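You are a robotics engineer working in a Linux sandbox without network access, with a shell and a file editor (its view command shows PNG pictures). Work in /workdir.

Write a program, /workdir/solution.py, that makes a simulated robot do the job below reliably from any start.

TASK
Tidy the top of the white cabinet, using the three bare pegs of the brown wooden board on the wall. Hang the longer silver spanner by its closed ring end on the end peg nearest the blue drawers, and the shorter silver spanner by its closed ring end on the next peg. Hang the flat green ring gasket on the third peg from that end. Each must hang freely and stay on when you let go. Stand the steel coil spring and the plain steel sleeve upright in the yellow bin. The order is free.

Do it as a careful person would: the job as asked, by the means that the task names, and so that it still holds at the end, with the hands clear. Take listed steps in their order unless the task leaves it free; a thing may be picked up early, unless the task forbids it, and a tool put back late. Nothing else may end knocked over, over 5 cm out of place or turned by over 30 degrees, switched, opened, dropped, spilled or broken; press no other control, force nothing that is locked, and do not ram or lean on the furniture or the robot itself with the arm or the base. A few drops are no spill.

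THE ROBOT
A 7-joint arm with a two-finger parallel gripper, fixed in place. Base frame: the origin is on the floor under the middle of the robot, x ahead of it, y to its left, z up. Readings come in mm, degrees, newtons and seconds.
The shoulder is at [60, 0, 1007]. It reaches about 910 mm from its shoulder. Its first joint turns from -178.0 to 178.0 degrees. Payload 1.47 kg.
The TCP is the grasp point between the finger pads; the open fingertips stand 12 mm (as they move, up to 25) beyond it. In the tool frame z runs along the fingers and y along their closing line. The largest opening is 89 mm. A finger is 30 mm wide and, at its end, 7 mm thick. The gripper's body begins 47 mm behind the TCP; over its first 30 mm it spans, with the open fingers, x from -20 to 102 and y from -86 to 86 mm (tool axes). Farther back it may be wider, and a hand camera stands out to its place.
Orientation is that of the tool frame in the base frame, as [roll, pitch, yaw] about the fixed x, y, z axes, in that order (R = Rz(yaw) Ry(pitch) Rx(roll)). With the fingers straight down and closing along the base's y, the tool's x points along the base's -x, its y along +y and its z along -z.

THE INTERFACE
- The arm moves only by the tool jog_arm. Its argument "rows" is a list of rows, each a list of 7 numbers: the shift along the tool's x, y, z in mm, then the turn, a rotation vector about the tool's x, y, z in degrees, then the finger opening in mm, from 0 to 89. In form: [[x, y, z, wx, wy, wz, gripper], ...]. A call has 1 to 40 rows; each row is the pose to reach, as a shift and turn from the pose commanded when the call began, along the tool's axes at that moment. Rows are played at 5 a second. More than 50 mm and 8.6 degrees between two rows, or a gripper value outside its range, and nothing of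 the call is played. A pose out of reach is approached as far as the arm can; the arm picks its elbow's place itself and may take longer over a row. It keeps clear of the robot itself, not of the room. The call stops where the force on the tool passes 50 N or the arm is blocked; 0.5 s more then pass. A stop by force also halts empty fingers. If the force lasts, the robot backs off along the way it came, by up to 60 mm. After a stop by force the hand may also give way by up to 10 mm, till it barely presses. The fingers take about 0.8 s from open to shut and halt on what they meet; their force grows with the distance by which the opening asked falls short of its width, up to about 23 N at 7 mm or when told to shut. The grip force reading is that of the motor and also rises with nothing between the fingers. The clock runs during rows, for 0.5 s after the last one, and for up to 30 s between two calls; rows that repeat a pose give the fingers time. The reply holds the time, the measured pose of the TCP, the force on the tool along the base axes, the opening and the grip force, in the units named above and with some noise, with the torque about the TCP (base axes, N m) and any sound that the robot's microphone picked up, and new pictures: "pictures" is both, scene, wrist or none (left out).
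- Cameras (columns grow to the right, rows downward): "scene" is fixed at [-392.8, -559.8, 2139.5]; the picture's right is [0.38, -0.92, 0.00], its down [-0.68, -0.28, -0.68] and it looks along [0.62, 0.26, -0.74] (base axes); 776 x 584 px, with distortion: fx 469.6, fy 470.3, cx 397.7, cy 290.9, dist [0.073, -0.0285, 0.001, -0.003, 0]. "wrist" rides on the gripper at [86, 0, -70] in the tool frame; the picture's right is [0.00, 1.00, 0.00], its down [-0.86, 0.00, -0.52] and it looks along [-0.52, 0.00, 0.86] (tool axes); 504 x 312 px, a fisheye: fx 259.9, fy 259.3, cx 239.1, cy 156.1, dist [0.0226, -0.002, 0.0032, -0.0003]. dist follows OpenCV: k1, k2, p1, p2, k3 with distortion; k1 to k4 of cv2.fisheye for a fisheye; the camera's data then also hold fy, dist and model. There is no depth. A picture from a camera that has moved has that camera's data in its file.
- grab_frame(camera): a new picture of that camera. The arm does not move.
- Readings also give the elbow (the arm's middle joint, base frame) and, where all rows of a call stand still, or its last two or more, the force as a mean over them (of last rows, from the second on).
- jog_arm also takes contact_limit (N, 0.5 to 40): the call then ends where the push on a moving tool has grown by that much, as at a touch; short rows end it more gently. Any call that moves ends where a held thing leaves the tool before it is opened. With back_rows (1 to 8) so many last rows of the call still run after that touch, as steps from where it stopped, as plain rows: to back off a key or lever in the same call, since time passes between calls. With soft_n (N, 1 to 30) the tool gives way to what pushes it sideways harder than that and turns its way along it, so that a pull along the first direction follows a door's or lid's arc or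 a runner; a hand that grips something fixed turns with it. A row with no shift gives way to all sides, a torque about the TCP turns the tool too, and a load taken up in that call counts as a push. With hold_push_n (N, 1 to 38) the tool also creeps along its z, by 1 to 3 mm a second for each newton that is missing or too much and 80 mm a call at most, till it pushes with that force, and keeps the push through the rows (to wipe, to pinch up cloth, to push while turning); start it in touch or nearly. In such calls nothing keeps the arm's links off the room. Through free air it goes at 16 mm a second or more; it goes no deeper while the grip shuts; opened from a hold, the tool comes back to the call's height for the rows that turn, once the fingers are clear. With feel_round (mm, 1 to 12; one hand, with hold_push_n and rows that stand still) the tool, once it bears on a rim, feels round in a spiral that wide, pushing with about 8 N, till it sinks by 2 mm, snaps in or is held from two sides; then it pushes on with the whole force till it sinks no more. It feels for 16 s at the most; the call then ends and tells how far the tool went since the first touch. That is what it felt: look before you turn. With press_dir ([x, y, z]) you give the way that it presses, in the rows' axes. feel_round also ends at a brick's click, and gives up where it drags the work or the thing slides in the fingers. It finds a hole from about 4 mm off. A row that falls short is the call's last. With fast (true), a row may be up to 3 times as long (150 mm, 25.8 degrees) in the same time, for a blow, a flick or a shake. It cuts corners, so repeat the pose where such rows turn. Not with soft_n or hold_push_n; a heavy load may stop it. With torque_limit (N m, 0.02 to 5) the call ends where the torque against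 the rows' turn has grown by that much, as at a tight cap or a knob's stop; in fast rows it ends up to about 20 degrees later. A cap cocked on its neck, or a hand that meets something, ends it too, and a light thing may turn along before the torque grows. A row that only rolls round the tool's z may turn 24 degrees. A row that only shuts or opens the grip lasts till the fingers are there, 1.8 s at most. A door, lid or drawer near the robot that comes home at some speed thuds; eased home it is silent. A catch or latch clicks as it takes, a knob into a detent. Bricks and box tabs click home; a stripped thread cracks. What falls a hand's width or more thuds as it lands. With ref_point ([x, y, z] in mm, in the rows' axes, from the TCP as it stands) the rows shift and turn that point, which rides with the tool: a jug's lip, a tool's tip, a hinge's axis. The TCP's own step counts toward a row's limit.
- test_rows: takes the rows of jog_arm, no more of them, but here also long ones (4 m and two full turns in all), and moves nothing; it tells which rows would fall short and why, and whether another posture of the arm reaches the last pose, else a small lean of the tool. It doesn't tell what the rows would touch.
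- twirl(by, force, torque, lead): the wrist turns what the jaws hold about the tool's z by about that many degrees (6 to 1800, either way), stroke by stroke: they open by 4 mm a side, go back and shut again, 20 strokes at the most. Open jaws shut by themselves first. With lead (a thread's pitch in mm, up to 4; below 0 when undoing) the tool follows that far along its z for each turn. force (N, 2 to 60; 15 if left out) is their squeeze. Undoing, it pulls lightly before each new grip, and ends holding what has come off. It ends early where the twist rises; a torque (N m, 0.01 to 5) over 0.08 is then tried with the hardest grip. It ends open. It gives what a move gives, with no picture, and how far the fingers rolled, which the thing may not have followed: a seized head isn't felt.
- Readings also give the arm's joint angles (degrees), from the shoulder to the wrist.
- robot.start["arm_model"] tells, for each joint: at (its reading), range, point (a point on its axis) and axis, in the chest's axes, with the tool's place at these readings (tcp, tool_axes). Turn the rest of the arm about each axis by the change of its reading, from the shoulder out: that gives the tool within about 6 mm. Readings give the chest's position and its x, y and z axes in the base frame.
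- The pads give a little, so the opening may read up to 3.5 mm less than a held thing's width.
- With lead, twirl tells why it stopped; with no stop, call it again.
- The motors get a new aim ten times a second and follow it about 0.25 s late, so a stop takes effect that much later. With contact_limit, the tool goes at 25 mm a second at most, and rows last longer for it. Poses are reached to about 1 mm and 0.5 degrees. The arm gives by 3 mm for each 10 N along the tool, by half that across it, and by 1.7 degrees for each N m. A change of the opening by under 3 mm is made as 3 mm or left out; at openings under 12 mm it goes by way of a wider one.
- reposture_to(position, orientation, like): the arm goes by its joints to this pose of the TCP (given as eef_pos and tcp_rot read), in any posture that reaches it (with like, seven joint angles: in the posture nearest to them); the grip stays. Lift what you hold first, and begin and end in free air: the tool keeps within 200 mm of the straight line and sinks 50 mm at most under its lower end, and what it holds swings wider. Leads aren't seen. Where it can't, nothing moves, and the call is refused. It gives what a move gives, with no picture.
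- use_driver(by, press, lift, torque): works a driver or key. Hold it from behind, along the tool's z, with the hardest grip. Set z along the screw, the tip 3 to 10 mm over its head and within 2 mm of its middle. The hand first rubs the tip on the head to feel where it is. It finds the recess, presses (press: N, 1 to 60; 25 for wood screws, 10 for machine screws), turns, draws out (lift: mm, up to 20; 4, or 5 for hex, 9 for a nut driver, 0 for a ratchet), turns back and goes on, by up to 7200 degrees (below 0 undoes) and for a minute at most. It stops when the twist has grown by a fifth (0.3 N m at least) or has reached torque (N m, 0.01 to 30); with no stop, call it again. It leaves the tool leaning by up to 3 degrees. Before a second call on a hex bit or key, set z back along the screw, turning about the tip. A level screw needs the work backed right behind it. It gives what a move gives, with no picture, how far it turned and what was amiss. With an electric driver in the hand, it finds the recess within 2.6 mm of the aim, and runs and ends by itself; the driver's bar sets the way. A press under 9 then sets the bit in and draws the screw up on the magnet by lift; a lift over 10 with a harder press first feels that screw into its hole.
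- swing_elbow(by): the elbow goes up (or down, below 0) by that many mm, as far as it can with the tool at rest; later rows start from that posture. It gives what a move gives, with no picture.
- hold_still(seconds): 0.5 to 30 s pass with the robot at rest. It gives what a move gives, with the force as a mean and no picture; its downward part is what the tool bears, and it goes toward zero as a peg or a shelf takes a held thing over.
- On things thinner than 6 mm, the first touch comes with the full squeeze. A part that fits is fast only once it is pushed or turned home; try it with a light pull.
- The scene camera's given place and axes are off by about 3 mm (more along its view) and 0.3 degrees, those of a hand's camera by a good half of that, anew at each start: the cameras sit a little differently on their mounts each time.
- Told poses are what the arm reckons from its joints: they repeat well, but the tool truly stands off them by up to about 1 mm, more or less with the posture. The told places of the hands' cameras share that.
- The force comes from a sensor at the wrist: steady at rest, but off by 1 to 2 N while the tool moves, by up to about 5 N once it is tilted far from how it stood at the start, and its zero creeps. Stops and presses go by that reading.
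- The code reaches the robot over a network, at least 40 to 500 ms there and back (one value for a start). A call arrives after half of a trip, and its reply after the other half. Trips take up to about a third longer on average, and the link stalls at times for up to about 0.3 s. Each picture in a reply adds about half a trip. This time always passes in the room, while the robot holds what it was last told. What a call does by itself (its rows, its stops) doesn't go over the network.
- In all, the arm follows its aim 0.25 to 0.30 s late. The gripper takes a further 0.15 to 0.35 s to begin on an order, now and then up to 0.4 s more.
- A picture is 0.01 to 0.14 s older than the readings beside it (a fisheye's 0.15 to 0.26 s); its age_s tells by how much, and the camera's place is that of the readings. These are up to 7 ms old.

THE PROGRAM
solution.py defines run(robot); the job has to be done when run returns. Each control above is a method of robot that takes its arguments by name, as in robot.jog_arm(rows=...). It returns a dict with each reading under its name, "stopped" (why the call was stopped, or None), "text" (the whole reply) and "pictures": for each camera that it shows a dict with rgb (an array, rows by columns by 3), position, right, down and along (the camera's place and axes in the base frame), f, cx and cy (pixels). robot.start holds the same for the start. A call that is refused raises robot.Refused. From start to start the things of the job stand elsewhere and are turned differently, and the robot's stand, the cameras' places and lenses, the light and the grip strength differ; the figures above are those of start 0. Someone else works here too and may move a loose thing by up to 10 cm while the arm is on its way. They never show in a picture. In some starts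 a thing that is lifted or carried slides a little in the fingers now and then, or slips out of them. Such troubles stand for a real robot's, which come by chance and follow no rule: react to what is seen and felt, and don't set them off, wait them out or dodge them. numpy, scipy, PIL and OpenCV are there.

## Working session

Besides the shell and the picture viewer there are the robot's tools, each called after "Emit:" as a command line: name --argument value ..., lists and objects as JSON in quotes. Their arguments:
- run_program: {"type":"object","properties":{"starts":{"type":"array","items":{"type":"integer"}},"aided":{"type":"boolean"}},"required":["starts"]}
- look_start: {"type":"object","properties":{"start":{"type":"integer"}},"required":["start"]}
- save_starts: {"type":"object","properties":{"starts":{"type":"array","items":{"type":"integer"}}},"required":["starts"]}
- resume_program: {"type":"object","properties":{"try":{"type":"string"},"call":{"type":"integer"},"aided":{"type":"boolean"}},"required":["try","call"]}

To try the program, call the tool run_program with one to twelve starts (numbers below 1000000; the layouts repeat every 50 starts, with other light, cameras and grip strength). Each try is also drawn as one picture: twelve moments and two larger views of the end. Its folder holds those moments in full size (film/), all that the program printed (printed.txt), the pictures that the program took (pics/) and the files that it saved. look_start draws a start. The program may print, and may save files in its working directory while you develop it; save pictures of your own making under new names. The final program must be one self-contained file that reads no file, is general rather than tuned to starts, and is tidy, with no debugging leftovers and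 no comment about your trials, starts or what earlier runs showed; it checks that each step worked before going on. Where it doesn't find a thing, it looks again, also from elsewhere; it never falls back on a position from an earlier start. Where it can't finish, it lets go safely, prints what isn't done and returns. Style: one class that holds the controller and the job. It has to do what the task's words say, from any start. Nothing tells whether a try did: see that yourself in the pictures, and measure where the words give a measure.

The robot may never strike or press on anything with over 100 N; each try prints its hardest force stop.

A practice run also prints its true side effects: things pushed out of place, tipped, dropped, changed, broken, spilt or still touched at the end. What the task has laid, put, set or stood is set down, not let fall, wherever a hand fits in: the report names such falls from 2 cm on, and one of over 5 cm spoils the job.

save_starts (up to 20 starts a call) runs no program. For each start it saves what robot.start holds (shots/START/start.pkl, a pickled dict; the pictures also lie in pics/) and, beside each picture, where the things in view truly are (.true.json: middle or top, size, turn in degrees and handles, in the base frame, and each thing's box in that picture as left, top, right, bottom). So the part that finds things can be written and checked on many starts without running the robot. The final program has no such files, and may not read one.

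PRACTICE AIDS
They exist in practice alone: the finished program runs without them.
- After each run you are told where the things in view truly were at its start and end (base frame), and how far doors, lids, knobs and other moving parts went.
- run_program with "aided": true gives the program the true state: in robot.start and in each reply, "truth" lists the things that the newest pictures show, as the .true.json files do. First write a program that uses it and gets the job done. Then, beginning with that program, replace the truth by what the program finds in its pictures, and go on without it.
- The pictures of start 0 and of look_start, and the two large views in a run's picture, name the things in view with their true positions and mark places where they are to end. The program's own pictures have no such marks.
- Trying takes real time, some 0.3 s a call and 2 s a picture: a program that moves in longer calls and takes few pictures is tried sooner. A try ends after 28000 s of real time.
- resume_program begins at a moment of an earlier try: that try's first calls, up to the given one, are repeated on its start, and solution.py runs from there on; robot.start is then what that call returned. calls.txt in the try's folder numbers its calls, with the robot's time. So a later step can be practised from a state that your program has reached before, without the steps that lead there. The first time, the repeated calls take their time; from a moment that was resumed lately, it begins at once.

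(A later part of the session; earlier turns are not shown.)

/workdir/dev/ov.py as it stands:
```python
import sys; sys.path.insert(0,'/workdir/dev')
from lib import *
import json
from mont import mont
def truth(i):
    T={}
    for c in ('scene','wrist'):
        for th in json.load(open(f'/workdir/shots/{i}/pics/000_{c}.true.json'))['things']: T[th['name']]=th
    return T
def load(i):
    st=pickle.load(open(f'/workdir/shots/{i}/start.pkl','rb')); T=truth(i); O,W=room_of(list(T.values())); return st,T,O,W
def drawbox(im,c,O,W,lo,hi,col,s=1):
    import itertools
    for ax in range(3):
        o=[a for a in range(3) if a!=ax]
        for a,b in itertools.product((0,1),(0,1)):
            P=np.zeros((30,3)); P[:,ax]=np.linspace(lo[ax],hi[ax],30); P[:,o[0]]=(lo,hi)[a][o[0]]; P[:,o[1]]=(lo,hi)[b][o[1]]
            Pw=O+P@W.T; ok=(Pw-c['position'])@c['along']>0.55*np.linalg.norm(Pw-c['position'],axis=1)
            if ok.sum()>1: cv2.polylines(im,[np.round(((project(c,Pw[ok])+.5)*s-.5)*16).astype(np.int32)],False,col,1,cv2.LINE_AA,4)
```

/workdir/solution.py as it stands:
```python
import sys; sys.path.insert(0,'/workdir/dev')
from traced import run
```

View /tmp/m.png

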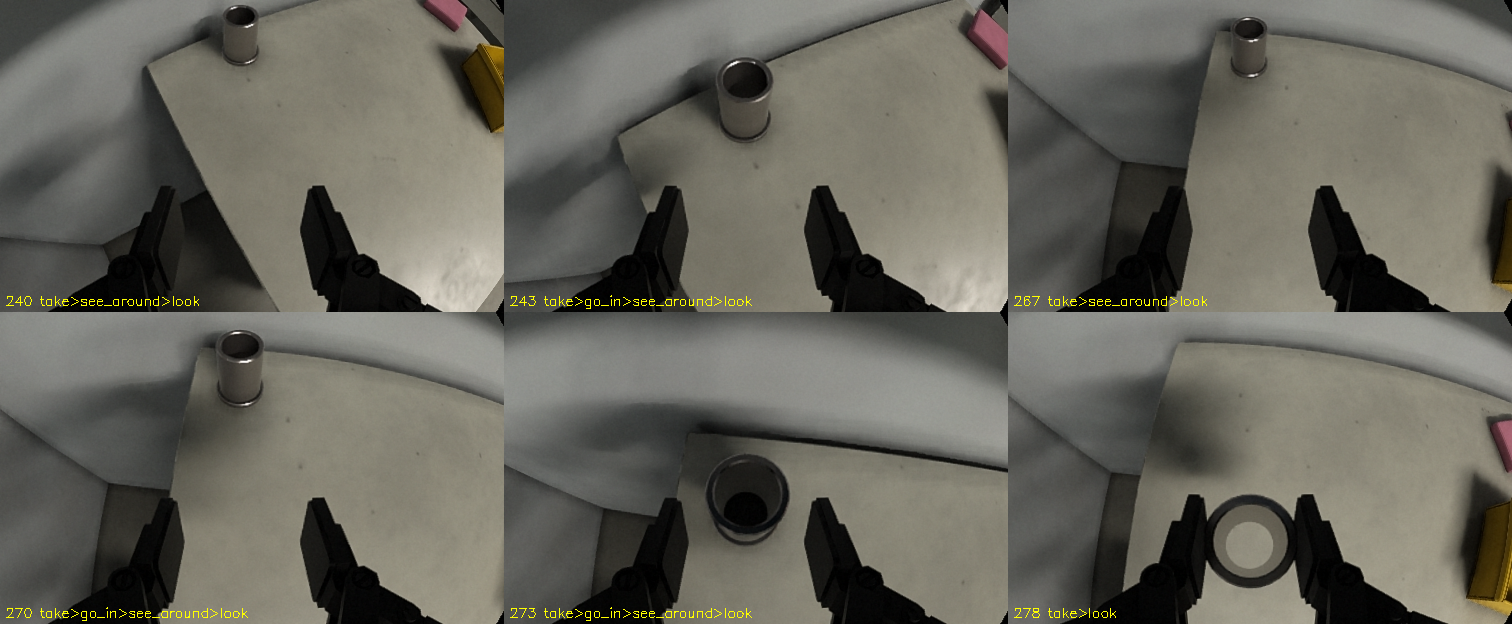

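Emit:
run_program --starts '[130,131,132,133,134,135,136,137,138,139]' --aided true

```text
start 130: the program ran to its end; ended at 614 s after 330 calls; force stops 0; side effects: none; picture: runs/056_start130/film.png
truly, at the start (base frame, mm): twenty-two millimeter ring spanner middle [460.0, -293.0, 903.0], turned 134.0 degrees; seal ring board sixth peg top [827.0, 155.0, 1404.0], turned -135.0 degrees; fourteen millimeter ring spanner middle [323.0, -337.0, 903.0], turned -44.0 degrees; seal ring board fifth peg top [735.0, 247.0, 1404.0], turned -135.0 degrees; ring gasket middle [240.0, -397.0, 901.0], turned -176.0 degrees; seal ring board fourth peg top [643.0, 339.0, 1404.0], turned -135.0 degrees; seal spring middle [280.0, -512.0, 925.0], turned 47.0 degrees; yellow parts bin middle [413.0, -680.0, 935.0], turned -42.0 degrees; sleeve for shrinking middle [541.0, -552.0, 935.0], turned -110.0 degrees; o-ring middle [552.0, 432.0, 1379.0], turned 135.0 degrees
truly, at the end (base frame, mm): twenty-two millimeter ring spanner middle [828.0, 156.0, 1267.0], turned -38.0 degrees; seal ring board sixth peg top [827.0, 155.0, 1404.0], turned -135.0 degrees; fourteen millimeter ring spanner middle [736.0, 248.0, 1311.0], turned -122.0 degrees; seal ring board fifth peg top [735.0, 247.0, 1404.0], turned -135.0 degrees; ring gasket middle [640.0, 337.0, 1370.0], turned -44.0 degrees; seal ring board fourth peg top [643.0, 339.0, 1404.0], turned -135.0 degrees; yellow parts bin middle [414.0, -681.0, 935.0], turned -42.0 degrees; sleeve for shrinking middle [428.0, -658.0, 939.0], turned -122.0 degrees; o-ring middle [552.0, 432.0, 1379.0], turned 135.0 degrees; o-ring middle [563.0, 443.0, 1379.0], turned 135.0 degrees; o-ring middle [460.0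, 523.0, 1379.0], turned 135.0 degrees; o-ring middle [471.0, 535.0, 1379.0], turned 135.0 degrees
truly, parts that move: o-ring drawer bank number nineteen drawer slides from 0 (shut) to 158 (open) mm: 0 at the start, 0 to 0 on the way, 0 at the end; o-ring drawer bank number thirty-two drawer slides from 0 (shut) to 158 (open) mm: 0 at the start, 0 to 0 on the way, 0 at the end; o-ring drawer bank number thirty-one drawer slides from 0 (shut) to 158 (open) mm: 0 at the start, 0 to 0 on the way, 0 at the end; o-ring drawer bank number twenty-six drawer slides from 0 (shut) to 158 (open) mm: 0 at the start, 0 to 0 on the way, 0 at the end; o-ring drawer bank number twenty-five drawer slides from 0 (shut) to 158 (open) mm: 0 at the start, 0 to 0 on the way, 0 at the end; o-ring drawer bank number thirty-three drawer slides from 0 (shut) to 158 (open) mm: 0 at the start, 0 to 0 on the way, 0 at the end; o-ring drawer bank number twenty drawer slides from 0 (shut) to 158 (open) mm: 0 at the start, 0 to 0 on the way, 0 at the end; o-ring drawer bank number twenty-seven drawer slides from 0 (shut) to 158 (open) mm: 0 at the start, 0 to 0 on the way, 0 at the end
Setback: the sleeve is not seen where it was. [252]
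All is done. [331]
real 950s robot 614s calls 331

start 131: the program ran to its end; ended at 476 s after 303 calls; force stops 0; side effects: none; picture: runs/056_start131/film.png
truly, at the start (base frame, mm): twenty-two millimeter ring spanner middle [360.0, -408.0, 903.0], turned -45.0 degrees; seal ring board sixth peg top [756.0, 13.0, 1404.0], turned -135.0 degrees; fourteen millimeter ring spanner middle [260.0, -450.0, 903.0], turned -45.0 degrees; seal ring board fifth peg top [664.0, 105.0, 1404.0], turned -135.0 degrees; ring gasket middle [84.0, -494.0, 901.0], turned -105.0 degrees; seal spring middle [284.0, -595.0, 925.0], turned 160.0 degrees; yellow parts bin middle [195.0, -808.0, 935.0], turned 122.0 degrees; sleeve for shrinking middle [554.0, -612.0, 935.0], turned -175.0 degrees; o-ring middle [481.0, 290.0, 1379.0], turned 135.0 degrees; o-ring middle [492.0, 301.0, 1379.0], turned 135.0 degrees; o-ring middle [389.0, 382.0, 1379.0], turned 135.0 degrees
truly, at the end (base frame, mm): twenty-two millimeter ring spanner middle [758.0, 15.0, 1267.0], turned -41.0 degrees; seal ring board sixth peg top [756.0, 13.0, 1404.0], turned -135.0 degrees; fourteen millimeter ring spanner middle [666.0, 107.0, 1311.0], turned 87.0 degrees; seal ring board fifth peg top [664.0, 105.0, 1404.0], turned -135.0 degrees; ring gasket middle [570.0, 195.0, 1374.0], turned -44.0 degrees; seal ring board fourth peg top [572.0, 197.0, 1404.0], turned -135.0 degrees; seal spring middle [239.0, -813.0, 929.0], turned 147.0 degrees; yellow parts bin middle [195.0, -808.0, 935.0], turned 122.0 degrees; sleeve for shrinking middle [174.0, -822.0, 939.0], turned 174.0 degrees; o-ring middle [481.0, 290.0, 1379.0], turned 135.0 degrees; o-ring middle [492.0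, 301.0, 1379.0], turned 135.0 degrees; o-ring middle [389.0, 382.0, 1379.0], turned 135.0 degrees; o-ring middle [400.0, 393.0, 1379.0], turned 135.0 degrees
truly, parts that move: o-ring drawer bank number thirty-two drawer slides from 0 (shut) to 158 (open) mm: 0 at the start, 0 to 0 on the way, 0 at the end; o-ring drawer bank number thirty-three drawer slides from 0 (shut) to 158 (open) mm: 0 at the start, 0 to 0 on the way, 0 at the end; o-ring drawer bank number twenty-six drawer slides from 0 (shut) to 158 (open) mm: 0 at the start, 0 to 0 on the way, 0 at the end; o-ring drawer bank number thirty-one drawer slides from 0 (shut) to 158 (open) mm: 0 at the start, 0 to 0 on the way, 0 at the end; o-ring drawer bank number twenty-seven drawer slides from 0 (shut) to 158 (open) mm: 0 at the start, 0 to 0 on the way, 0 at the end; o-ring drawer bank number twenty-five drawer slides from 0 (shut) to 158 (open) mm: 0 at the start, 0 to 0 on the way, 0 at the end; o-ring drawer bank number twenty drawer slides from 0 (shut) to 158 (open) mm: 0 at the start, 0 to 0 on the way, 0 at the end; seal parts cabinet carbon rings drawer slides from 0 (shut) to 396 (open) mm: 0 at the start, 0 to 0 on the way, 0 at the end
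Setback: the sleeve is not seen where it was. [230]
All is done. [304]
real 758s robot 475s calls 304

start 132: the program ran to its end; ended at 492 s after 284 calls; force stops 0; side effects: none; picture: runs/056_start132/film.png
truly, at the start (base frame, mm): twenty-two millimeter ring spanner middle [352.0, -346.0, 903.0], turned -45.0 degrees; seal ring board sixth peg top [756.0, 84.0, 1404.0], turned -135.0 degrees; fourteen millimeter ring spanner middle [252.0, -388.0, 903.0], turned -45.0 degrees; seal ring board fifth peg top [664.0, 176.0, 1404.0], turned -135.0 degrees; ring gasket middle [111.0, -388.0, 901.0], turned 126.0 degrees; seal ring board fourth peg top [572.0, 268.0, 1404.0], turned -135.0 degrees; seal spring middle [76.0, -521.0, 925.0], turned -52.0 degrees; yellow parts bin middle [258.0, -749.0, 935.0], turned -77.0 degrees; sleeve for shrinking middle [434.0, -581.0, 935.0], turned 44.0 degrees; o-ring middle [481.0, 361.0, 1379.0], turned 135.0 degrees; o-ring middle [492.0, 372.0, 1379.0], turned 135.0 degrees
truly, at the end (base frame, mm): twenty-two millimeter ring spanner middle [757.0, 85.0, 1267.0], turned -56.0 degrees; seal ring board sixth peg top [756.0, 84.0, 1404.0], turned -135.0 degrees; fourteen millimeter ring spanner middle [665.0, 178.0, 1311.0], turned 75.0 degrees; seal ring board fifth peg top [664.0, 176.0, 1404.0], turned -135.0 degrees; ring gasket middle [571.0, 266.0, 1373.0], turned 136.0 degrees; seal ring board fourth peg top [572.0, 268.0, 1404.0], turned -135.0 degrees; seal spring middle [235.0, -783.0, 929.0], turned -62.0 degrees; yellow parts bin middle [259.0, -749.0, 935.0], turned -77.0 degrees; sleeve for shrinking middle [221.0, -730.0, 939.0], turned 24.0 degrees; o-ring drawer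 bank number thirty-four drawer middle [216.0, -750.0, 1251.0], slid to 0.0 (shut 0.0, open 158.0); packing foam middle [113.0, -919.0, 913.0]; o-ring drawer bank number thirty-three drawer middle [326.0, -640.0, 1251.0], slid to 0.0 (shut 0.0, open 158.0); o-ring drawer bank number thirty-five drawer middle [106.0, -859.0, 1251.0], slid to 0.0 (shut 0.0, open 158.0); seal parts cabinet carbon rings drawer middle [119.0, -544.0, 794.0], slid to 0.0 (shut 0.0, open 396.0); stubby screwdriver middle [-110.0, -634.0, 916.0], turned -135.0 degrees; o-ring drawer bank number twenty-eight drawer middle [216.0, -750.0, 1346.0], slid to 0.0 (shut 0.0, open 158.0)
truly, parts that move: o-ring drawer bank number nineteen drawer slides from 0 (shut) to 158 (open) mm: 0 at the start, 0 to 0 on the way, 0 at the end; o-ring drawer bank number thirteen drawer slides from 0 (shut) to 158 (open) mm: 0 at the start, 0 to 0 on the way, 0 at the end; o-ring drawer bank number twenty-five drawer slides from 0 (shut) to 158 (open) mm: 0 at the start, 0 to 0 on the way, 0 at the end; o-ring drawer bank number thirty-one drawer slides from 0 (shut) to 158 (open) mm: 0 at the start, 0 to 0 on the way, 0 at the end; o-ring drawer bank number twenty-six drawer slides from 0 (shut) to 158 (open) mm: 0 at the start, 0 to 0 on the way, 0 at the end; o-ring drawer bank number thirty-two drawer slides from 0 (shut) to 158 (open) mm: 0 at the start, 0 to 0 on the way, 0 at the end; o-ring drawer bank number twenty drawer slides from 0 (shut) to 158 (open) mm: 0 at the start, 0 to 0 on the way, 0 at the end; o-ring drawer bank number thirty-three drawer slides from 0 (shut) to 158 (open) mm: 0 at the start, 0 to 0 on the way, 0 at the end
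All is done. [285]
real 780s robot 492s calls 285

start 133: the program ran to its end; ended at 715 s after 377 calls; force stops 0; side effects: none; picture: runs/056_start133/film.png
truly, at the start (base frame, mm): twenty-two millimeter ring spanner middle [613.0, -20.0, 903.0], turned 0.0 degrees; seal ring board sixth peg top [575.0, 594.0, 1404.0], turned -90.0 degrees; fourteen millimeter ring spanner middle [509.0, -97.0, 903.0], turned 6.0 degrees; seal ring board fifth peg top [445.0, 594.0, 1404.0], turned -90.0 degrees; ring gasket middle [484.0, -253.0, 901.0], turned -149.0 degrees; seal ring board fourth peg top [315.0, 594.0, 1404.0], turned -90.0 degrees; seal spring middle [525.0, -411.0, 925.0], turned 140.0 degrees; yellow parts bin middle [703.0, -371.0, 935.0], turned -79.0 degrees; sleeve for shrinking middle [848.0, 10.0, 935.0], turned 75.0 degrees; o-ring drawer bank number thirty-one drawer middle [783.0, 88.0, 1251.0], slid to 0.0 (shut 0.0, open 158.0); o-ring drawer bank number twenty-five drawer middle [783.0, 88.0, 1346.0], slid to 0.0 (shut 0.0, open 158.0); o-ring drawer bank number thirty-two drawer middle [783.0, -67.0, 1251.0], slid to 0.0 (shut 0.0, open 158.0); o-ring drawer bank number twenty-six drawer middle [783.0, -67.0, 1346.0], slid to 0.0 (shut 0.0, open 158.0); o-ring drawer bank number nineteen drawer middle [783.0, 88.0, 1441.0], slid to 0.0 (shut 0.0, open 158.0); o-ring drawer bank number twenty drawer middle [783.0, -67.0, 1441.0], slid to 0.0 (shut 0.0, open 158.0)
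truly, at the end (base frame, mm): twenty-two millimeter ring spanner middle [575.0, 595.0, 1267.0], turned -120.0 degrees; seal ring board sixth peg top [575.0, 594.0, 1404.0], turned -90.0 degrees; fourteen millimeter ring spanner middle [445.0, 596.0, 1311.0], turned -28.0 degrees; seal ring board fifth peg top [445.0, 594.0, 1404.0], turned -90.0 degrees; ring gasket middle [315.0, 590.0, 1370.0], turned -178.0 degrees; seal ring board fourth peg top [315.0, 594.0, 1404.0], turned -90.0 degrees; seal spring middle [670.0, -376.0, 929.0], turned 119.0 degrees; yellow parts bin middle [703.0, -371.0, 935.0], turned -79.0 degrees; sleeve for shrinking middle [759.0, -361.0, 939.0], turned 67.0 degrees; stubby screwdriver middle [490.0, -550.0, 916.0], turned -90.0 degrees; seal parts cabinet carbon rings drawer middle [569.0, -300.0, 794.0], slid to 0.0 (shut 0.0, open 396.0); o-ring drawer bank number thirty-four drawer middle [783.0, -377.0, 1251.0], slid to 0.0 (shut 0.0, open 158.0); o-ring drawer bank number thirty-three drawer middle [783.0, -222.0, 1251.0], slid to 0.0 (shut 0.0, open 158.0); o-ring drawer bank number thirty-five drawer middle [783.0, -532.0, 1251.0], slid to 0.0 (shut 0.0, open 158.0); packing foam middle [830.0, -570.0, 913.0]; o-ring drawer bank number twenty-eight drawer middle [783.0, -377.0, 1346.0], slid to 0.0 (shut 0.0, open 158.0)
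truly, parts that move: o-ring drawer bank number thirty-one drawer slides from 0 (shut) to 158 (open) mm: 0 at the start, 0 to 0 on the way, 0 at the end; o-ring drawer bank number twenty-five drawer slides from 0 (shut) to 158 (open) mm: 0 at the start, 0 to 0 on the way, 0 at the end; o-ring drawer bank number thirty-two drawer slides from 0 (shut) to 158 (open) mm: 0 at the start, 0 to 0 on the way, 0 at the end; o-ring drawer bank number twenty-six drawer slides from 0 (shut) to 158 (open) mm: 0 at the start, 0 to 0 on the way, 0 at the end; o-ring drawer bank number nineteen drawer slides from 0 (shut) to 158 (open) mm: 0 at the start, 0 to 0 on the way, 0 at the end; o-ring drawer bank number twenty drawer slides from 0 (shut) to 158 (open) mm: 0 at the start, 0 to 0 on the way, 0 at the end; o-ring drawer bank number thirteen drawer slides from 0 (shut) to 158 (open) mm: 0 at the start, 0 to 0 on the way, 0 at the end; o-ring drawer bank number thirty-three drawer slides from 0 (shut) to 158 (open) mm: 0 at the start, 0 to 0 on the way, 0 at the end
Setback: the longer spanner left the fingers. [43]
Setback: the longer spanner left the fingers. [275]
All is done. [378]
real 1003s robot 714s calls 378

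start 134: the program ran to its end; ended at 468 s after 297 calls; force stops 0; side effects: none; picture: runs/056_start134/film.png
truly, at the start (base frame, mm): twenty-two millimeter ring spanner middle [593.0, -6.0, 903.0], turned 0.0 degrees; seal ring board sixth peg top [575.0, 594.0, 1404.0], turned -90.0 degrees; fourteen millimeter ring spanner middle [591.0, -148.0, 903.0], turned -87.0 degrees; seal ring board fifth peg top [445.0, 594.0, 1404.0], turned -90.0 degrees; ring gasket middle [468.0, -188.0, 901.0], turned -78.0 degrees; seal ring board fourth peg top [315.0, 594.0, 1404.0], turned -90.0 degrees; seal spring middle [730.0, -76.0, 925.0], turned -61.0 degrees; yellow parts bin middle [765.0, -355.0, 935.0], turned -110.0 degrees; sleeve for shrinking middle [800.0, 29.0, 935.0], turned -81.0 degrees; o-ring drawer bank number thirty-one drawer middle [783.0, 88.0, 1251.0], slid to 0.0 (shut 0.0, open 158.0); o-ring drawer bank number twenty-five drawer middle [783.0, 88.0, 1346.0], slid to 0.0 (shut 0.0, open 158.0); o-ring drawer bank number thirty-two drawer middle [783.0, -67.0, 1251.0], slid to 0.0 (shut 0.0, open 158.0); o-ring drawer bank number twenty-six drawer middle [783.0, -67.0, 1346.0], slid to 0.0 (shut 0.0, open 158.0); o-ring drawer bank number nineteen drawer middle [783.0, 88.0, 1441.0], slid to 0.0 (shut 0.0, open 158.0)
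truly, at the end (base frame, mm): twenty-two millimeter ring spanner middle [575.0, 596.0, 1267.0], turned 48.0 degrees; seal ring board sixth peg top [575.0, 594.0, 1404.0], turned -90.0 degrees; fourteen millimeter ring spanner middle [445.0, 596.0, 1311.0], turned 154.0 degrees; seal ring board fifth peg top [445.0, 594.0, 1404.0], turned -90.0 degrees; ring gasket middle [314.0, 592.0, 1370.0], turned -178.0 degrees; seal ring board fourth peg top [315.0, 594.0, 1404.0], turned -90.0 degrees; seal spring middle [707.0, -334.0, 929.0], turned -66.0 degrees; yellow parts bin middle [765.0, -355.0, 935.0], turned -110.0 degrees; sleeve for shrinking middle [790.0, -364.0, 939.0], turned -104.0 degrees; o-ring drawer bank number thirty-four drawer middle [783.0, -377.0, 1251.0], slid to 0.0 (shut 0.0, open 158.0); seal parts cabinet carbon rings drawer middle [569.0, -300.0, 794.0], slid to 0.0 (shut 0.0, open 396.0); o-ring drawer bank number thirty-three drawer middle [783.0, -222.0, 1251.0], slid to 0.0 (shut 0.0, open 158.0); packing foam middle [830.0, -570.0, 913.0]; o-ring drawer bank number thirty-five drawer middle [783.0, -532.0, 1251.0], slid to 0.0 (shut 0.0, open 158.0); stubby screwdriver middle [470.0, -536.0, 916.0], turned -90.0 degrees; o-ring drawer bank number twenty-eight drawer middle [783.0, -377.0, 1346.0], slid to 0.0 (shut 0.0, open 158.0)
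truly, parts that move: o-ring drawer bank number thirty-one drawer slides from 0 (shut) to 158 (open) mm: 0 at the start, 0 to 0 on the way, 0 at the end; o-ring drawer bank number twenty-five drawer slides from 0 (shut) to 158 (open) mm: 0 at the start, 0 to 0 on the way, 0 at the end; o-ring drawer bank number thirty-two drawer slides from 0 (shut) to 158 (open) mm: 0 at the start, 0 to 0 on the way, 0 at the end; o-ring drawer bank number twenty-six drawer slides from 0 (shut) to 158 (open) mm: 0 at the start, 0 to 0 on the way, 0 at the end; o-ring drawer bank number nineteen drawer slides from 0 (shut) to 158 (open) mm: 0 at the start, 0 to 0 on the way, 0 at the end; o-ring drawer bank number thirteen drawer slides from 0 (shut) to 158 (open) mm: 0 at the start, 0 to 0 on the way, 0 at the end; o-ring drawer bank number thirty-three drawer slides from 0 (shut) to 158 (open) mm: 0 at the start, 0 to 0 on the way, 0 at the end; o-ring drawer bank number twenty-seven drawer slides from 0 (shut) to 158 (open) mm: 0 at the start, 0 to 0 on the way, 0 at the end
All is done. [298]
real 745s robot 468s calls 298

start 135: the program ran to its end; ended at 563 s after 298 calls; force stops 0; side effects: none; picture: runs/056_start135/film.png
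truly, at the start (base frame, mm): twenty-two millimeter ring spanner middle [543.0, -48.0, 903.0], turned 0.0 degrees; seal ring board sixth peg top [525.0, 544.0, 1404.0], turned -90.0 degrees; fourteen millimeter ring spanner middle [502.0, -148.0, 903.0], turned 0.0 degrees; seal ring board fifth peg top [395.0, 544.0, 1404.0], turned -90.0 degrees; ring gasket middle [404.0, -331.0, 901.0], turned 78.0 degrees; seal ring board fourth peg top [265.0, 544.0, 1404.0], turned -90.0 degrees; seal spring middle [758.0, -314.0, 925.0], turned -16.0 degrees; yellow parts bin middle [580.0, -555.0, 935.0], turned -80.0 degrees; sleeve for shrinking middle [549.0, -291.0, 935.0], turned 34.0 degrees; o-ring drawer bank number thirty-one drawer middle [733.0, 38.0, 1251.0], slid to 0.0 (shut 0.0, open 158.0); o-ring drawer bank number twenty-five drawer middle [733.0, 38.0, 1346.0], slid to 0.0 (shut 0.0, open 158.0); o-ring drawer bank number thirty-two drawer middle [733.0, -117.0, 1251.0], slid to 0.0 (shut 0.0, open 158.0); o-ring drawer bank number twenty-six drawer middle [733.0, -117.0, 1346.0], slid to 0.0 (shut 0.0, open 158.0)
truly, at the end (base frame, mm): twenty-two millimeter ring spanner middle [525.0, 546.0, 1266.0], turned -13.0 degrees; seal ring board sixth peg top [525.0, 544.0, 1404.0], turned -90.0 degrees; fourteen millimeter ring spanner middle [395.0, 545.0, 1311.0], turned -38.0 degrees; seal ring board fifth peg top [395.0, 544.0, 1404.0], turned -90.0 degrees; ring gasket middle [265.0, 540.0, 1370.0], turned 172.0 degrees; seal ring board fourth peg top [265.0, 544.0, 1404.0], turned -90.0 degrees; seal spring middle [609.0, -550.0, 929.0], turned -77.0 degrees; yellow parts bin middle [580.0, -555.0, 935.0], turned -80.0 degrees; sleeve for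 shrinking middle [523.0, -567.0, 939.0], turned 63.0 degrees; o-ring middle [135.0, 545.0, 1379.0], turned -180.0 degrees; o-ring middle [135.0, 561.0, 1379.0], turned 180.0 degrees; o-ring middle [5.0, 545.0, 1379.0], turned -180.0 degrees; o-ring middle [5.0, 561.0, 1379.0], turned 180.0 degrees
truly, parts that move: o-ring drawer bank number thirty-one drawer slides from 0 (shut) to 158 (open) mm: 0 at the start, 0 to 0 on the way, 0 at the end; o-ring drawer bank number twenty-five drawer slides from 0 (shut) to 158 (open) mm: 0 at the start, 0 to 0 on the way, 0 at the end; o-ring drawer bank number thirty-two drawer slides from 0 (shut) to 158 (open) mm: 0 at the start, 0 to 0 on the way, 0 at the end; o-ring drawer bank number twenty-six drawer slides from 0 (shut) to 158 (open) mm: 0 at the start, 0 to 0 on the way, 0 at the end; o-ring drawer bank number nineteen drawer slides from 0 (shut) to 158 (open) mm: 0 at the start, 0 to 0 on the way, 0 at the end; o-ring drawer bank number thirty-three drawer slides from 0 (shut) to 158 (open) mm: 0 at the start, 0 to 0 on the way, 0 at the end; o-ring drawer bank number twenty-seven drawer slides from 0 (shut) to 158 (open) mm: 0 at the start, 0 to 0 on the way, 0 at the end; o-ring drawer bank number twenty drawer slides from 0 (shut) to 158 (open) mm: 0 at the start, 0 to 0 on the way, 0 at the end
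Setback: the sleeve is not seen where it was. [196]
All is done. [299]
real 812s robot 562s calls 299

start 136: the program ran to its end; ended at 459 s after 281 calls; force stops 0; side effects: none; picture: runs/056_start136/film.png
truly, at the start (base frame, mm): twenty-two millimeter ring spanner middle [469.0, -438.0, 903.0], turned 138.0 degrees; seal ring board sixth peg top [827.0, 13.0, 1404.0], turned -135.0 degrees; fourteen millimeter ring spanner middle [328.0, -453.0, 903.0], turned -45.0 degrees; seal ring board fifth peg top [735.0, 105.0, 1404.0], turned -135.0 degrees; ring gasket middle [201.0, -509.0, 901.0], turned -63.0 degrees; seal ring board fourth peg top [643.0, 197.0, 1404.0], turned -135.0 degrees; seal spring middle [495.0, -677.0, 925.0], turned 69.0 degrees; yellow parts bin middle [82.0, -827.0, 935.0], turned 124.0 degrees; sleeve for shrinking middle [426.0, -771.0, 935.0], turned -55.0 degrees
truly, at the end (base frame, mm): twenty-two millimeter ring spanner middle [828.0, 15.0, 1267.0], turned -44.0 degrees; seal ring board sixth peg top [827.0, 13.0, 1404.0], turned -135.0 degrees; fourteen millimeter ring spanner middle [735.0, 106.0, 1311.0], turned -144.0 degrees; seal ring board fifth peg top [735.0, 105.0, 1404.0], turned -135.0 degrees; ring gasket middle [640.0, 195.0, 1370.0], turned -44.0 degrees; seal ring board fourth peg top [643.0, 197.0, 1404.0], turned -135.0 degrees; seal spring middle [62.0, -841.0, 929.0], turned 76.0 degrees; yellow parts bin middle [82.0, -827.0, 935.0], turned 124.0 degrees; sleeve for shrinking middle [135.0, -792.0, 939.0], turned -127.0 degrees; stubby screwdriver middle [-35.0, -699.0, 916.0], turned -135.0 degrees; seal parts cabinet carbon rings drawer middle [190.0, -614.0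, 794.0], slid to 0.0 (shut 0.0, open 396.0); o-ring drawer bank number thirty-four drawer middle [287.0, -821.0, 1251.0], slid to 0.0 (shut 0.0, open 158.0); o-ring drawer bank number thirty-five drawer middle [177.0, -930.0, 1251.0], slid to 0.0 (shut 0.0, open 158.0); packing foam middle [184.0, -990.0, 913.0]; o-ring drawer bank number thirty-three drawer middle [396.0, -711.0, 1251.0], slid to 0.0 (shut 0.0, open 158.0); o-ring drawer bank number twenty-eight drawer middle [287.0, -821.0, 1346.0], slid to 0.0 (shut 0.0, open 158.0)
truly, parts that move: o-ring drawer bank number nineteen drawer slides from 0 (shut) to 158 (open) mm: 0 at the start, 0 to 0 on the way, 0 at the end; o-ring drawer bank number twenty-five drawer slides from 0 (shut) to 158 (open) mm: 0 at the start, 0 to 0 on the way, 0 at the end; o-ring drawer bank number thirty-two drawer slides from 0 (shut) to 158 (open) mm: 0 at the start, 0 to 0 on the way, 0 at the end; o-ring drawer bank number thirty-three drawer slides from 0 (shut) to 158 (open) mm: 0 at the start, 0 to 0 on the way, 0 at the end; o-ring drawer bank number twenty-six drawer slides from 0 (shut) to 158 (open) mm: 0 at the start, 0 to 0 on the way, 0 at the end; o-ring drawer bank number thirty-one drawer slides from 0 (shut) to 158 (open) mm: 0 at the start, 0 to 0 on the way, 0 at the end; o-ring drawer bank number twenty-seven drawer slides from 0 (shut) to 158 (open) mm: 0 at the start, 0 to 0 on the way, 0 at the end; o-ring drawer bank number twenty drawer slides from 0 (shut) to 158 (open) mm: 0 at the start, 0 to 0 on the way, 0 at the end
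All is done. [282]
real 682s robot 459s calls 282

start 137: the program ran to its end; ended at 519 s after 274 calls; force stops 0; side effects: none; picture: runs/056_start137/film.png
truly, at the start (base frame, mm): twenty-two millimeter ring spanner middle [412.0, -331.0, 903.0], turned -42.0 degrees; seal ring board sixth peg top [827.0, 84.0, 1404.0], turned -135.0 degrees; fourteen millimeter ring spanner middle [282.0, -381.0, 903.0], turned -45.0 degrees; seal ring board fifth peg top [735.0, 176.0, 1404.0], turned -135.0 degrees; ring gasket middle [221.0, -477.0, 901.0], turned 99.0 degrees; seal ring board fourth peg top [643.0, 268.0, 1404.0], turned -135.0 degrees; seal spring middle [432.0, -623.0, 925.0], turned -104.0 degrees; yellow parts bin middle [289.0, -726.0, 935.0], turned -139.0 degrees; sleeve for shrinking middle [488.0, -690.0, 935.0], turned 48.0 degrees; o-ring middle [552.0, 361.0, 1379.0], turned 135.0 degrees
truly, at the end (base frame, mm): twenty-two millimeter ring spanner middle [828.0, 86.0, 1267.0], turned -75.0 degrees; seal ring board sixth peg top [827.0, 84.0, 1404.0], turned -135.0 degrees; fourteen millimeter ring spanner middle [736.0, 177.0, 1311.0], turned -137.0 degrees; seal ring board fifth peg top [735.0, 176.0, 1404.0], turned -135.0 degrees; ring gasket middle [640.0, 265.0, 1370.0], turned 134.0 degrees; seal ring board fourth peg top [643.0, 268.0, 1404.0], turned -135.0 degrees; seal spring middle [307.0, -747.0, 929.0], turned -102.0 degrees; yellow parts bin middle [289.0, -726.0, 935.0], turned -139.0 degrees; sleeve for shrinking middle [250.0, -680.0, 939.0], turned 66.0 degrees; o-ring middle [552.0, 361.0, 1379.0], turned 135.0 degrees; o-ring middle [563.0, 372.0, 1379.0], turned 135.0 degrees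; o-ring middle [460.0, 453.0, 1379.0], turned 135.0 degrees; o-ring middle [471.0, 464.0, 1379.0], turned 135.0 degrees
truly, parts that move: o-ring drawer bank number thirty-two drawer slides from 0 (shut) to 158 (open) mm: 0 at the start, 0 to 0 on the way, 0 at the end; o-ring drawer bank number thirty-one drawer slides from 0 (shut) to 158 (open) mm: 0 at the start, 0 to 0 on the way, 0 at the end; o-ring drawer bank number twenty-six drawer slides from 0 (shut) to 158 (open) mm: 0 at the start, 0 to 0 on the way, 0 at the end; o-ring drawer bank number twenty-five drawer slides from 0 (shut) to 158 (open) mm: 0 at the start, 0 to 0 on the way, 0 at the end; o-ring drawer bank number thirty-three drawer slides from 0 (shut) to 158 (open) mm: 0 at the start, 0 to 0 on the way, 0 at the end; o-ring drawer bank number twenty drawer slides from 0 (shut) to 158 (open) mm: 0 at the start, 0 to 0 on the way, 0 at the end; o-ring drawer bank number nineteen drawer slides from 0 (shut) to 158 (open) mm: 0 at the start, 0 to 0 on the way, 0 at the end; o-ring drawer bank number twenty-seven drawer slides from 0 (shut) to 158 (open) mm: 0 at the start, 0 to 0 on the way, 0 at the end
All is done. [275]
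real 742s robot 518s calls 275

start 138: the program ran to its end; ended at 663 s after 313 calls; force stops 0; side effects: none; picture: runs/056_start138/film.png
truly, at the start (base frame, mm): twenty-two millimeter ring spanner middle [521.0, -120.0, 903.0], turned 0.0 degrees; seal ring board sixth peg top [475.0, 494.0, 1404.0], turned -90.0 degrees; fourteen millimeter ring spanner middle [473.0, -206.0, 903.0], turned -16.0 degrees; seal ring board fifth peg top [345.0, 494.0, 1404.0], turned -90.0 degrees; ring gasket middle [387.0, -353.0, 901.0], turned 29.0 degrees; seal ring board fourth peg top [215.0, 494.0, 1404.0], turned -90.0 degrees; seal spring middle [730.0, -386.0, 925.0], turned -46.0 degrees; yellow parts bin middle [548.0, -462.0, 935.0], turned 5.0 degrees; sleeve for shrinking middle [707.0, -154.0, 935.0], turned 90.0 degrees; o-ring drawer bank number thirty-one drawer middle [683.0, -12.0, 1251.0], slid to 0.0 (shut 0.0, open 158.0); o-ring drawer bank number twenty-five drawer middle [683.0, -12.0, 1346.0], slid to 0.0 (shut 0.0, open 158.0); o-ring drawer bank number thirty-two drawer middle [683.0, -167.0, 1251.0], slid to 0.0 (shut 0.0, open 158.0); o-ring drawer bank number nineteen drawer middle [683.0, -12.0, 1441.0], slid to 0.0 (shut 0.0, open 158.0); o-ring drawer bank number twenty-six drawer middle [683.0, -167.0, 1346.0], slid to 0.0 (shut 0.0, open 158.0)
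truly, at the end (base frame, mm): twenty-two millimeter ring spanner middle [475.0, 497.0, 1267.0], turned 135.0 degrees; seal ring board sixth peg top [475.0, 494.0, 1404.0], turned -90.0 degrees; fourteen millimeter ring spanner middle [345.0, 495.0, 1311.0], turned -154.0 degrees; seal ring board fifth peg top [345.0, 494.0, 1404.0], turned -90.0 degrees; ring gasket middle [215.0, 488.0, 1370.0], turned 3.0 degrees; seal ring board fourth peg top [215.0, 494.0, 1404.0], turned -90.0 degrees; seal spring middle [543.0, -432.0, 929.0], turned -86.0 degrees; yellow parts bin middle [548.0, -462.0, 935.0], turned 5.0 degrees; sleeve for shrinking middle [552.0, -521.0, 939.0], turned 58.0 degrees; o-ring middle [85.0, 495.0, 1379.0], turned -180.0 degrees; o-ring middle [85.0, 511.0, 1379.0], turned 180.0 degrees; o-ring middle [-45.0, 495.0, 1379.0], turned -180.0 degrees; o-ring middle [-45.0, 511.0, 1379.0], turned 180.0 degrees
truly, parts that move: o-ring drawer bank number thirty-one drawer slides from 0 (shut) to 158 (open) mm: 0 at the start, 0 to 0 on the way, 0 at the end; o-ring drawer bank number twenty-five drawer slides from 0 (shut) to 158 (open) mm: 0 at the start, 0 to 0 on the way, 0 at the end; o-ring drawer bank number thirty-two drawer slides from 0 (shut) to 158 (open) mm: 0 at the start, 0 to 0 on the way, 0 at the end; o-ring drawer bank number nineteen drawer slides from 0 (shut) to 158 (open) mm: 0 at the start, 0 to 0 on the way, 0 at the end; o-ring drawer bank number twenty-six drawer slides from 0 (shut) to 158 (open) mm: 0 at the start, 0 to 0 on the way, 0 at the end; o-ring drawer bank number thirty-three drawer slides from 0 (shut) to 158 (open) mm: 0 at the start, 0 to 0 on the way, 0 at the end; o-ring drawer bank number twenty-seven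 drawer slides from 0 (shut) to 158 (open) mm: 0 at the start, 0 to 0 on the way, 0 at the end; o-ring drawer bank number twenty drawer slides from 0 (shut) to 158 (open) mm: 0 at the start, 0 to 0 on the way, 0 at the end
Setback: the coil spring is not seen where it was. [190]
All is done. [314]
real 954s robot 662s calls 314

start 139: the program ran to its end; ended at 500 s after 300 calls; force stops 0; side effects: none; picture: runs/056_start139/film.png
truly, at the start (base frame, mm): twenty-two millimeter ring spanner middle [543.0, 11.0, 903.0], turned 0.0 degrees; seal ring board sixth peg top [525.0, 594.0, 1404.0], turned -90.0 degrees; fourteen millimeter ring spanner middle [528.0, -129.0, 903.0], turned 3.0 degrees; seal ring board fifth peg top [395.0, 594.0, 1404.0], turned -90.0 degrees; ring gasket middle [479.0, -255.0, 901.0], turned -173.0 degrees; seal ring board fourth peg top [265.0, 594.0, 1404.0], turned -90.0 degrees; seal spring middle [754.0, -288.0, 925.0], turned 102.0 degrees; yellow parts bin middle [587.0, -449.0, 935.0], turned -52.0 degrees; sleeve for shrinking middle [807.0, -9.0, 935.0], turned 92.0 degrees; o-ring drawer bank number thirty-one drawer middle [733.0, 88.0, 1251.0], slid to 0.0 (shut 0.0, open 158.0); o-ring drawer bank number twenty-five drawer middle [733.0, 88.0, 1346.0], slid to 0.0 (shut 0.0, open 158.0); o-ring drawer bank number thirty-two drawer middle [733.0, -67.0, 1251.0], slid to 0.0 (shut 0.0, open 158.0); o-ring drawer bank number twenty-six drawer middle [733.0, -67.0, 1346.0], slid to 0.0 (shut 0.0, open 158.0); o-ring drawer bank number nineteen drawer middle [733.0, 88.0, 1441.0], slid to 0.0 (shut 0.0, open 158.0); o-ring drawer bank number twenty drawer middle [733.0, -67.0, 1441.0],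 slid to 0.0 (shut 0.0, open 158.0); o-ring drawer bank number thirteen drawer middle [733.0, 88.0, 1536.0], slid to 0.0 (shut 0.0, open 158.0)
truly, at the end (base frame, mm): twenty-two millimeter ring spanner middle [525.0, 595.0, 1267.0], turned -64.0 degrees; seal ring board sixth peg top [525.0, 594.0, 1404.0], turned -90.0 degrees; fourteen millimeter ring spanner middle [395.0, 596.0, 1311.0], turned 154.0 degrees; seal ring board fifth peg top [395.0, 594.0, 1404.0], turned -90.0 degrees; ring gasket middle [266.0, 590.0, 1370.0], turned 180.0 degrees; seal ring board fourth peg top [265.0, 594.0, 1404.0], turned -90.0 degrees; seal spring middle [580.0, -490.0, 929.0], turned 82.0 degrees; yellow parts bin middle [587.0, -449.0, 935.0], turned -52.0 degrees; sleeve for shrinking middle [611.0, -431.0, 939.0], turned 54.0 degrees; o-ring middle [135.0, 595.0, 1379.0], turned -180.0 degrees; o-ring middle [135.0, 611.0, 1379.0], turned 180.0 degrees; o-ring middle [5.0, 595.0, 1379.0], turned -180.0 degrees; o-ring middle [5.0, 611.0, 1379.0], turned 180.0 degrees
truly, parts that move: o-ring drawer bank number thirty-one drawer slides from 0 (shut) to 158 (open) mm: 0 at the start, 0 to 0 on the way, 0 at the end; o-ring drawer bank number twenty-five drawer slides from 0 (shut) to 158 (open) mm: 0 at the start, 0 to 0 on the way, 0 at the end; o-ring drawer bank number thirty-two drawer slides from 0 (shut) to 158 (open) mm: 0 at the start, 0 to 0 on the way, 0 at the end; o-ring drawer bank number twenty-six drawer slides from 0 (shut) to 158 (open) mm: 0 at the start, 0 to 0 on the way, 0 at the end; o-ring drawer bank number nineteen drawer slides from 0 (shut) to 158 (open) mm: 0 at the start, 0 to 0 on the way, 0 at the end; o-ring drawer bank number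 twenty drawer slides from 0 (shut) to 158 (open) mm: 0 at the start, 0 to 0 on the way, 0 at the end; o-ring drawer bank number thirteen drawer slides from 0 (shut) to 158 (open) mm: 0 at the start, 0 to 0 on the way, 0 at the end; o-ring drawer bank number thirty-three drawer slides from 0 (shut) to 158 (open) mm: 0 at the start, 0 to 0 on the way, 0 at the end
Setback: the coil spring is not seen where it was. [194]
All is done. [301]
real 745s robot 500s calls 301
```

```bash
cd /workdir; grep -E "seen_done (spring|sleeve)" runs/056_start130/calls.log | cut -c1-160; python dev/off.py; cp dev/main.py solution.py; awk 'length>120' solution.py | wc -l; python - <<'E'
import ast,re,collections
src=open('/workdir/solution.py').read(); t=ast.parse(src)
names=collections.Counter()
for n in ast.walk(t):
    if isinstance(n,ast.Name) and isinstance(n.ctx,ast.Load): names[n.id]+=1
    if isinstance(n,ast.Attribute) and isinstance(n.ctx,ast.Load): names[n.attr]+=1
for n in t.body:
    if isinstance(n,(ast.FunctionDef,ast.ClassDef)) and not names[n.name]: print('unused',n.name)
    if isinstance(n,ast.Assign):
        for m in ast.walk(n.targets[0]):
            if isinstance(m,ast.Name) and not names[m.id]: print('unused const',m.id)
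    if isinstance(n,(ast.Import,ast.ImportFrom)):
        for a in n.names:
            if not names[a.asname or a.name]: print('unused import',a.name)
    if isinstance(n,ast.ClassDef):
        for f in n.body:
            if isinstance(f,ast.FunctionDef) and not names[f.name]: print('unused method',f.name)
for f in ast.walk(t):
    if isinstance(f,ast.FunctionDef):
        st={m.id for m in ast.walk(f) if isinstance(m,ast.Name) and isinstance(m.ctx,ast.Store)}|{a.arg for a in f.args.args}
        ld={m.id for m in ast.walk(f) if isinstance(m,ast.Name) and isinstance(m.ctx,ast.Load)}
        if st-ld-{'_','self'}: print(f.name,st-ld)
attrs={m.attr for m in ast.walk(t) if isinstance(m,ast.Attribute) and isinstance(m.ctx,ast.Store)}|{k.arg for m in ast.walk(t) if isinstance(m,ast.Call) and getattr(m.func,'id','')=='Record' for k in m.keywords if k.arg}
print('attrs never read',[a for a in attrs if not names[a]])
print(re.findall(r'open\(|truth|pickle|time\.|sleep|imwrite|start \d',src))
E
```

```text
   locate stand_in_bin>confirm>seen_done spring 1 0.47 [ 333.4 -952.2  904. ] -4 tilt 0/0 err [3.6 1.1 0. ]
   locate stand_in_bin>confirm>seen_done sleeve 1 0.41 [ 292.5 -896.4  904. ] -1 tilt 0/0 err [-0.1  0.9  0. ]
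   locate confirm>seen_done sleeve 1 0.44 [ 292.5 -896.4  904. ] -1 tilt 0/0 err [-0.1  0.9  0. ]
   locate confirm>seen_done spring 1 0.44 [ 332.2 -953.6  904. ] 0 tilt 0/0 err [ 2.1 -0.6  0. ]
0
unused method __init__
attrs never read []
[]
```

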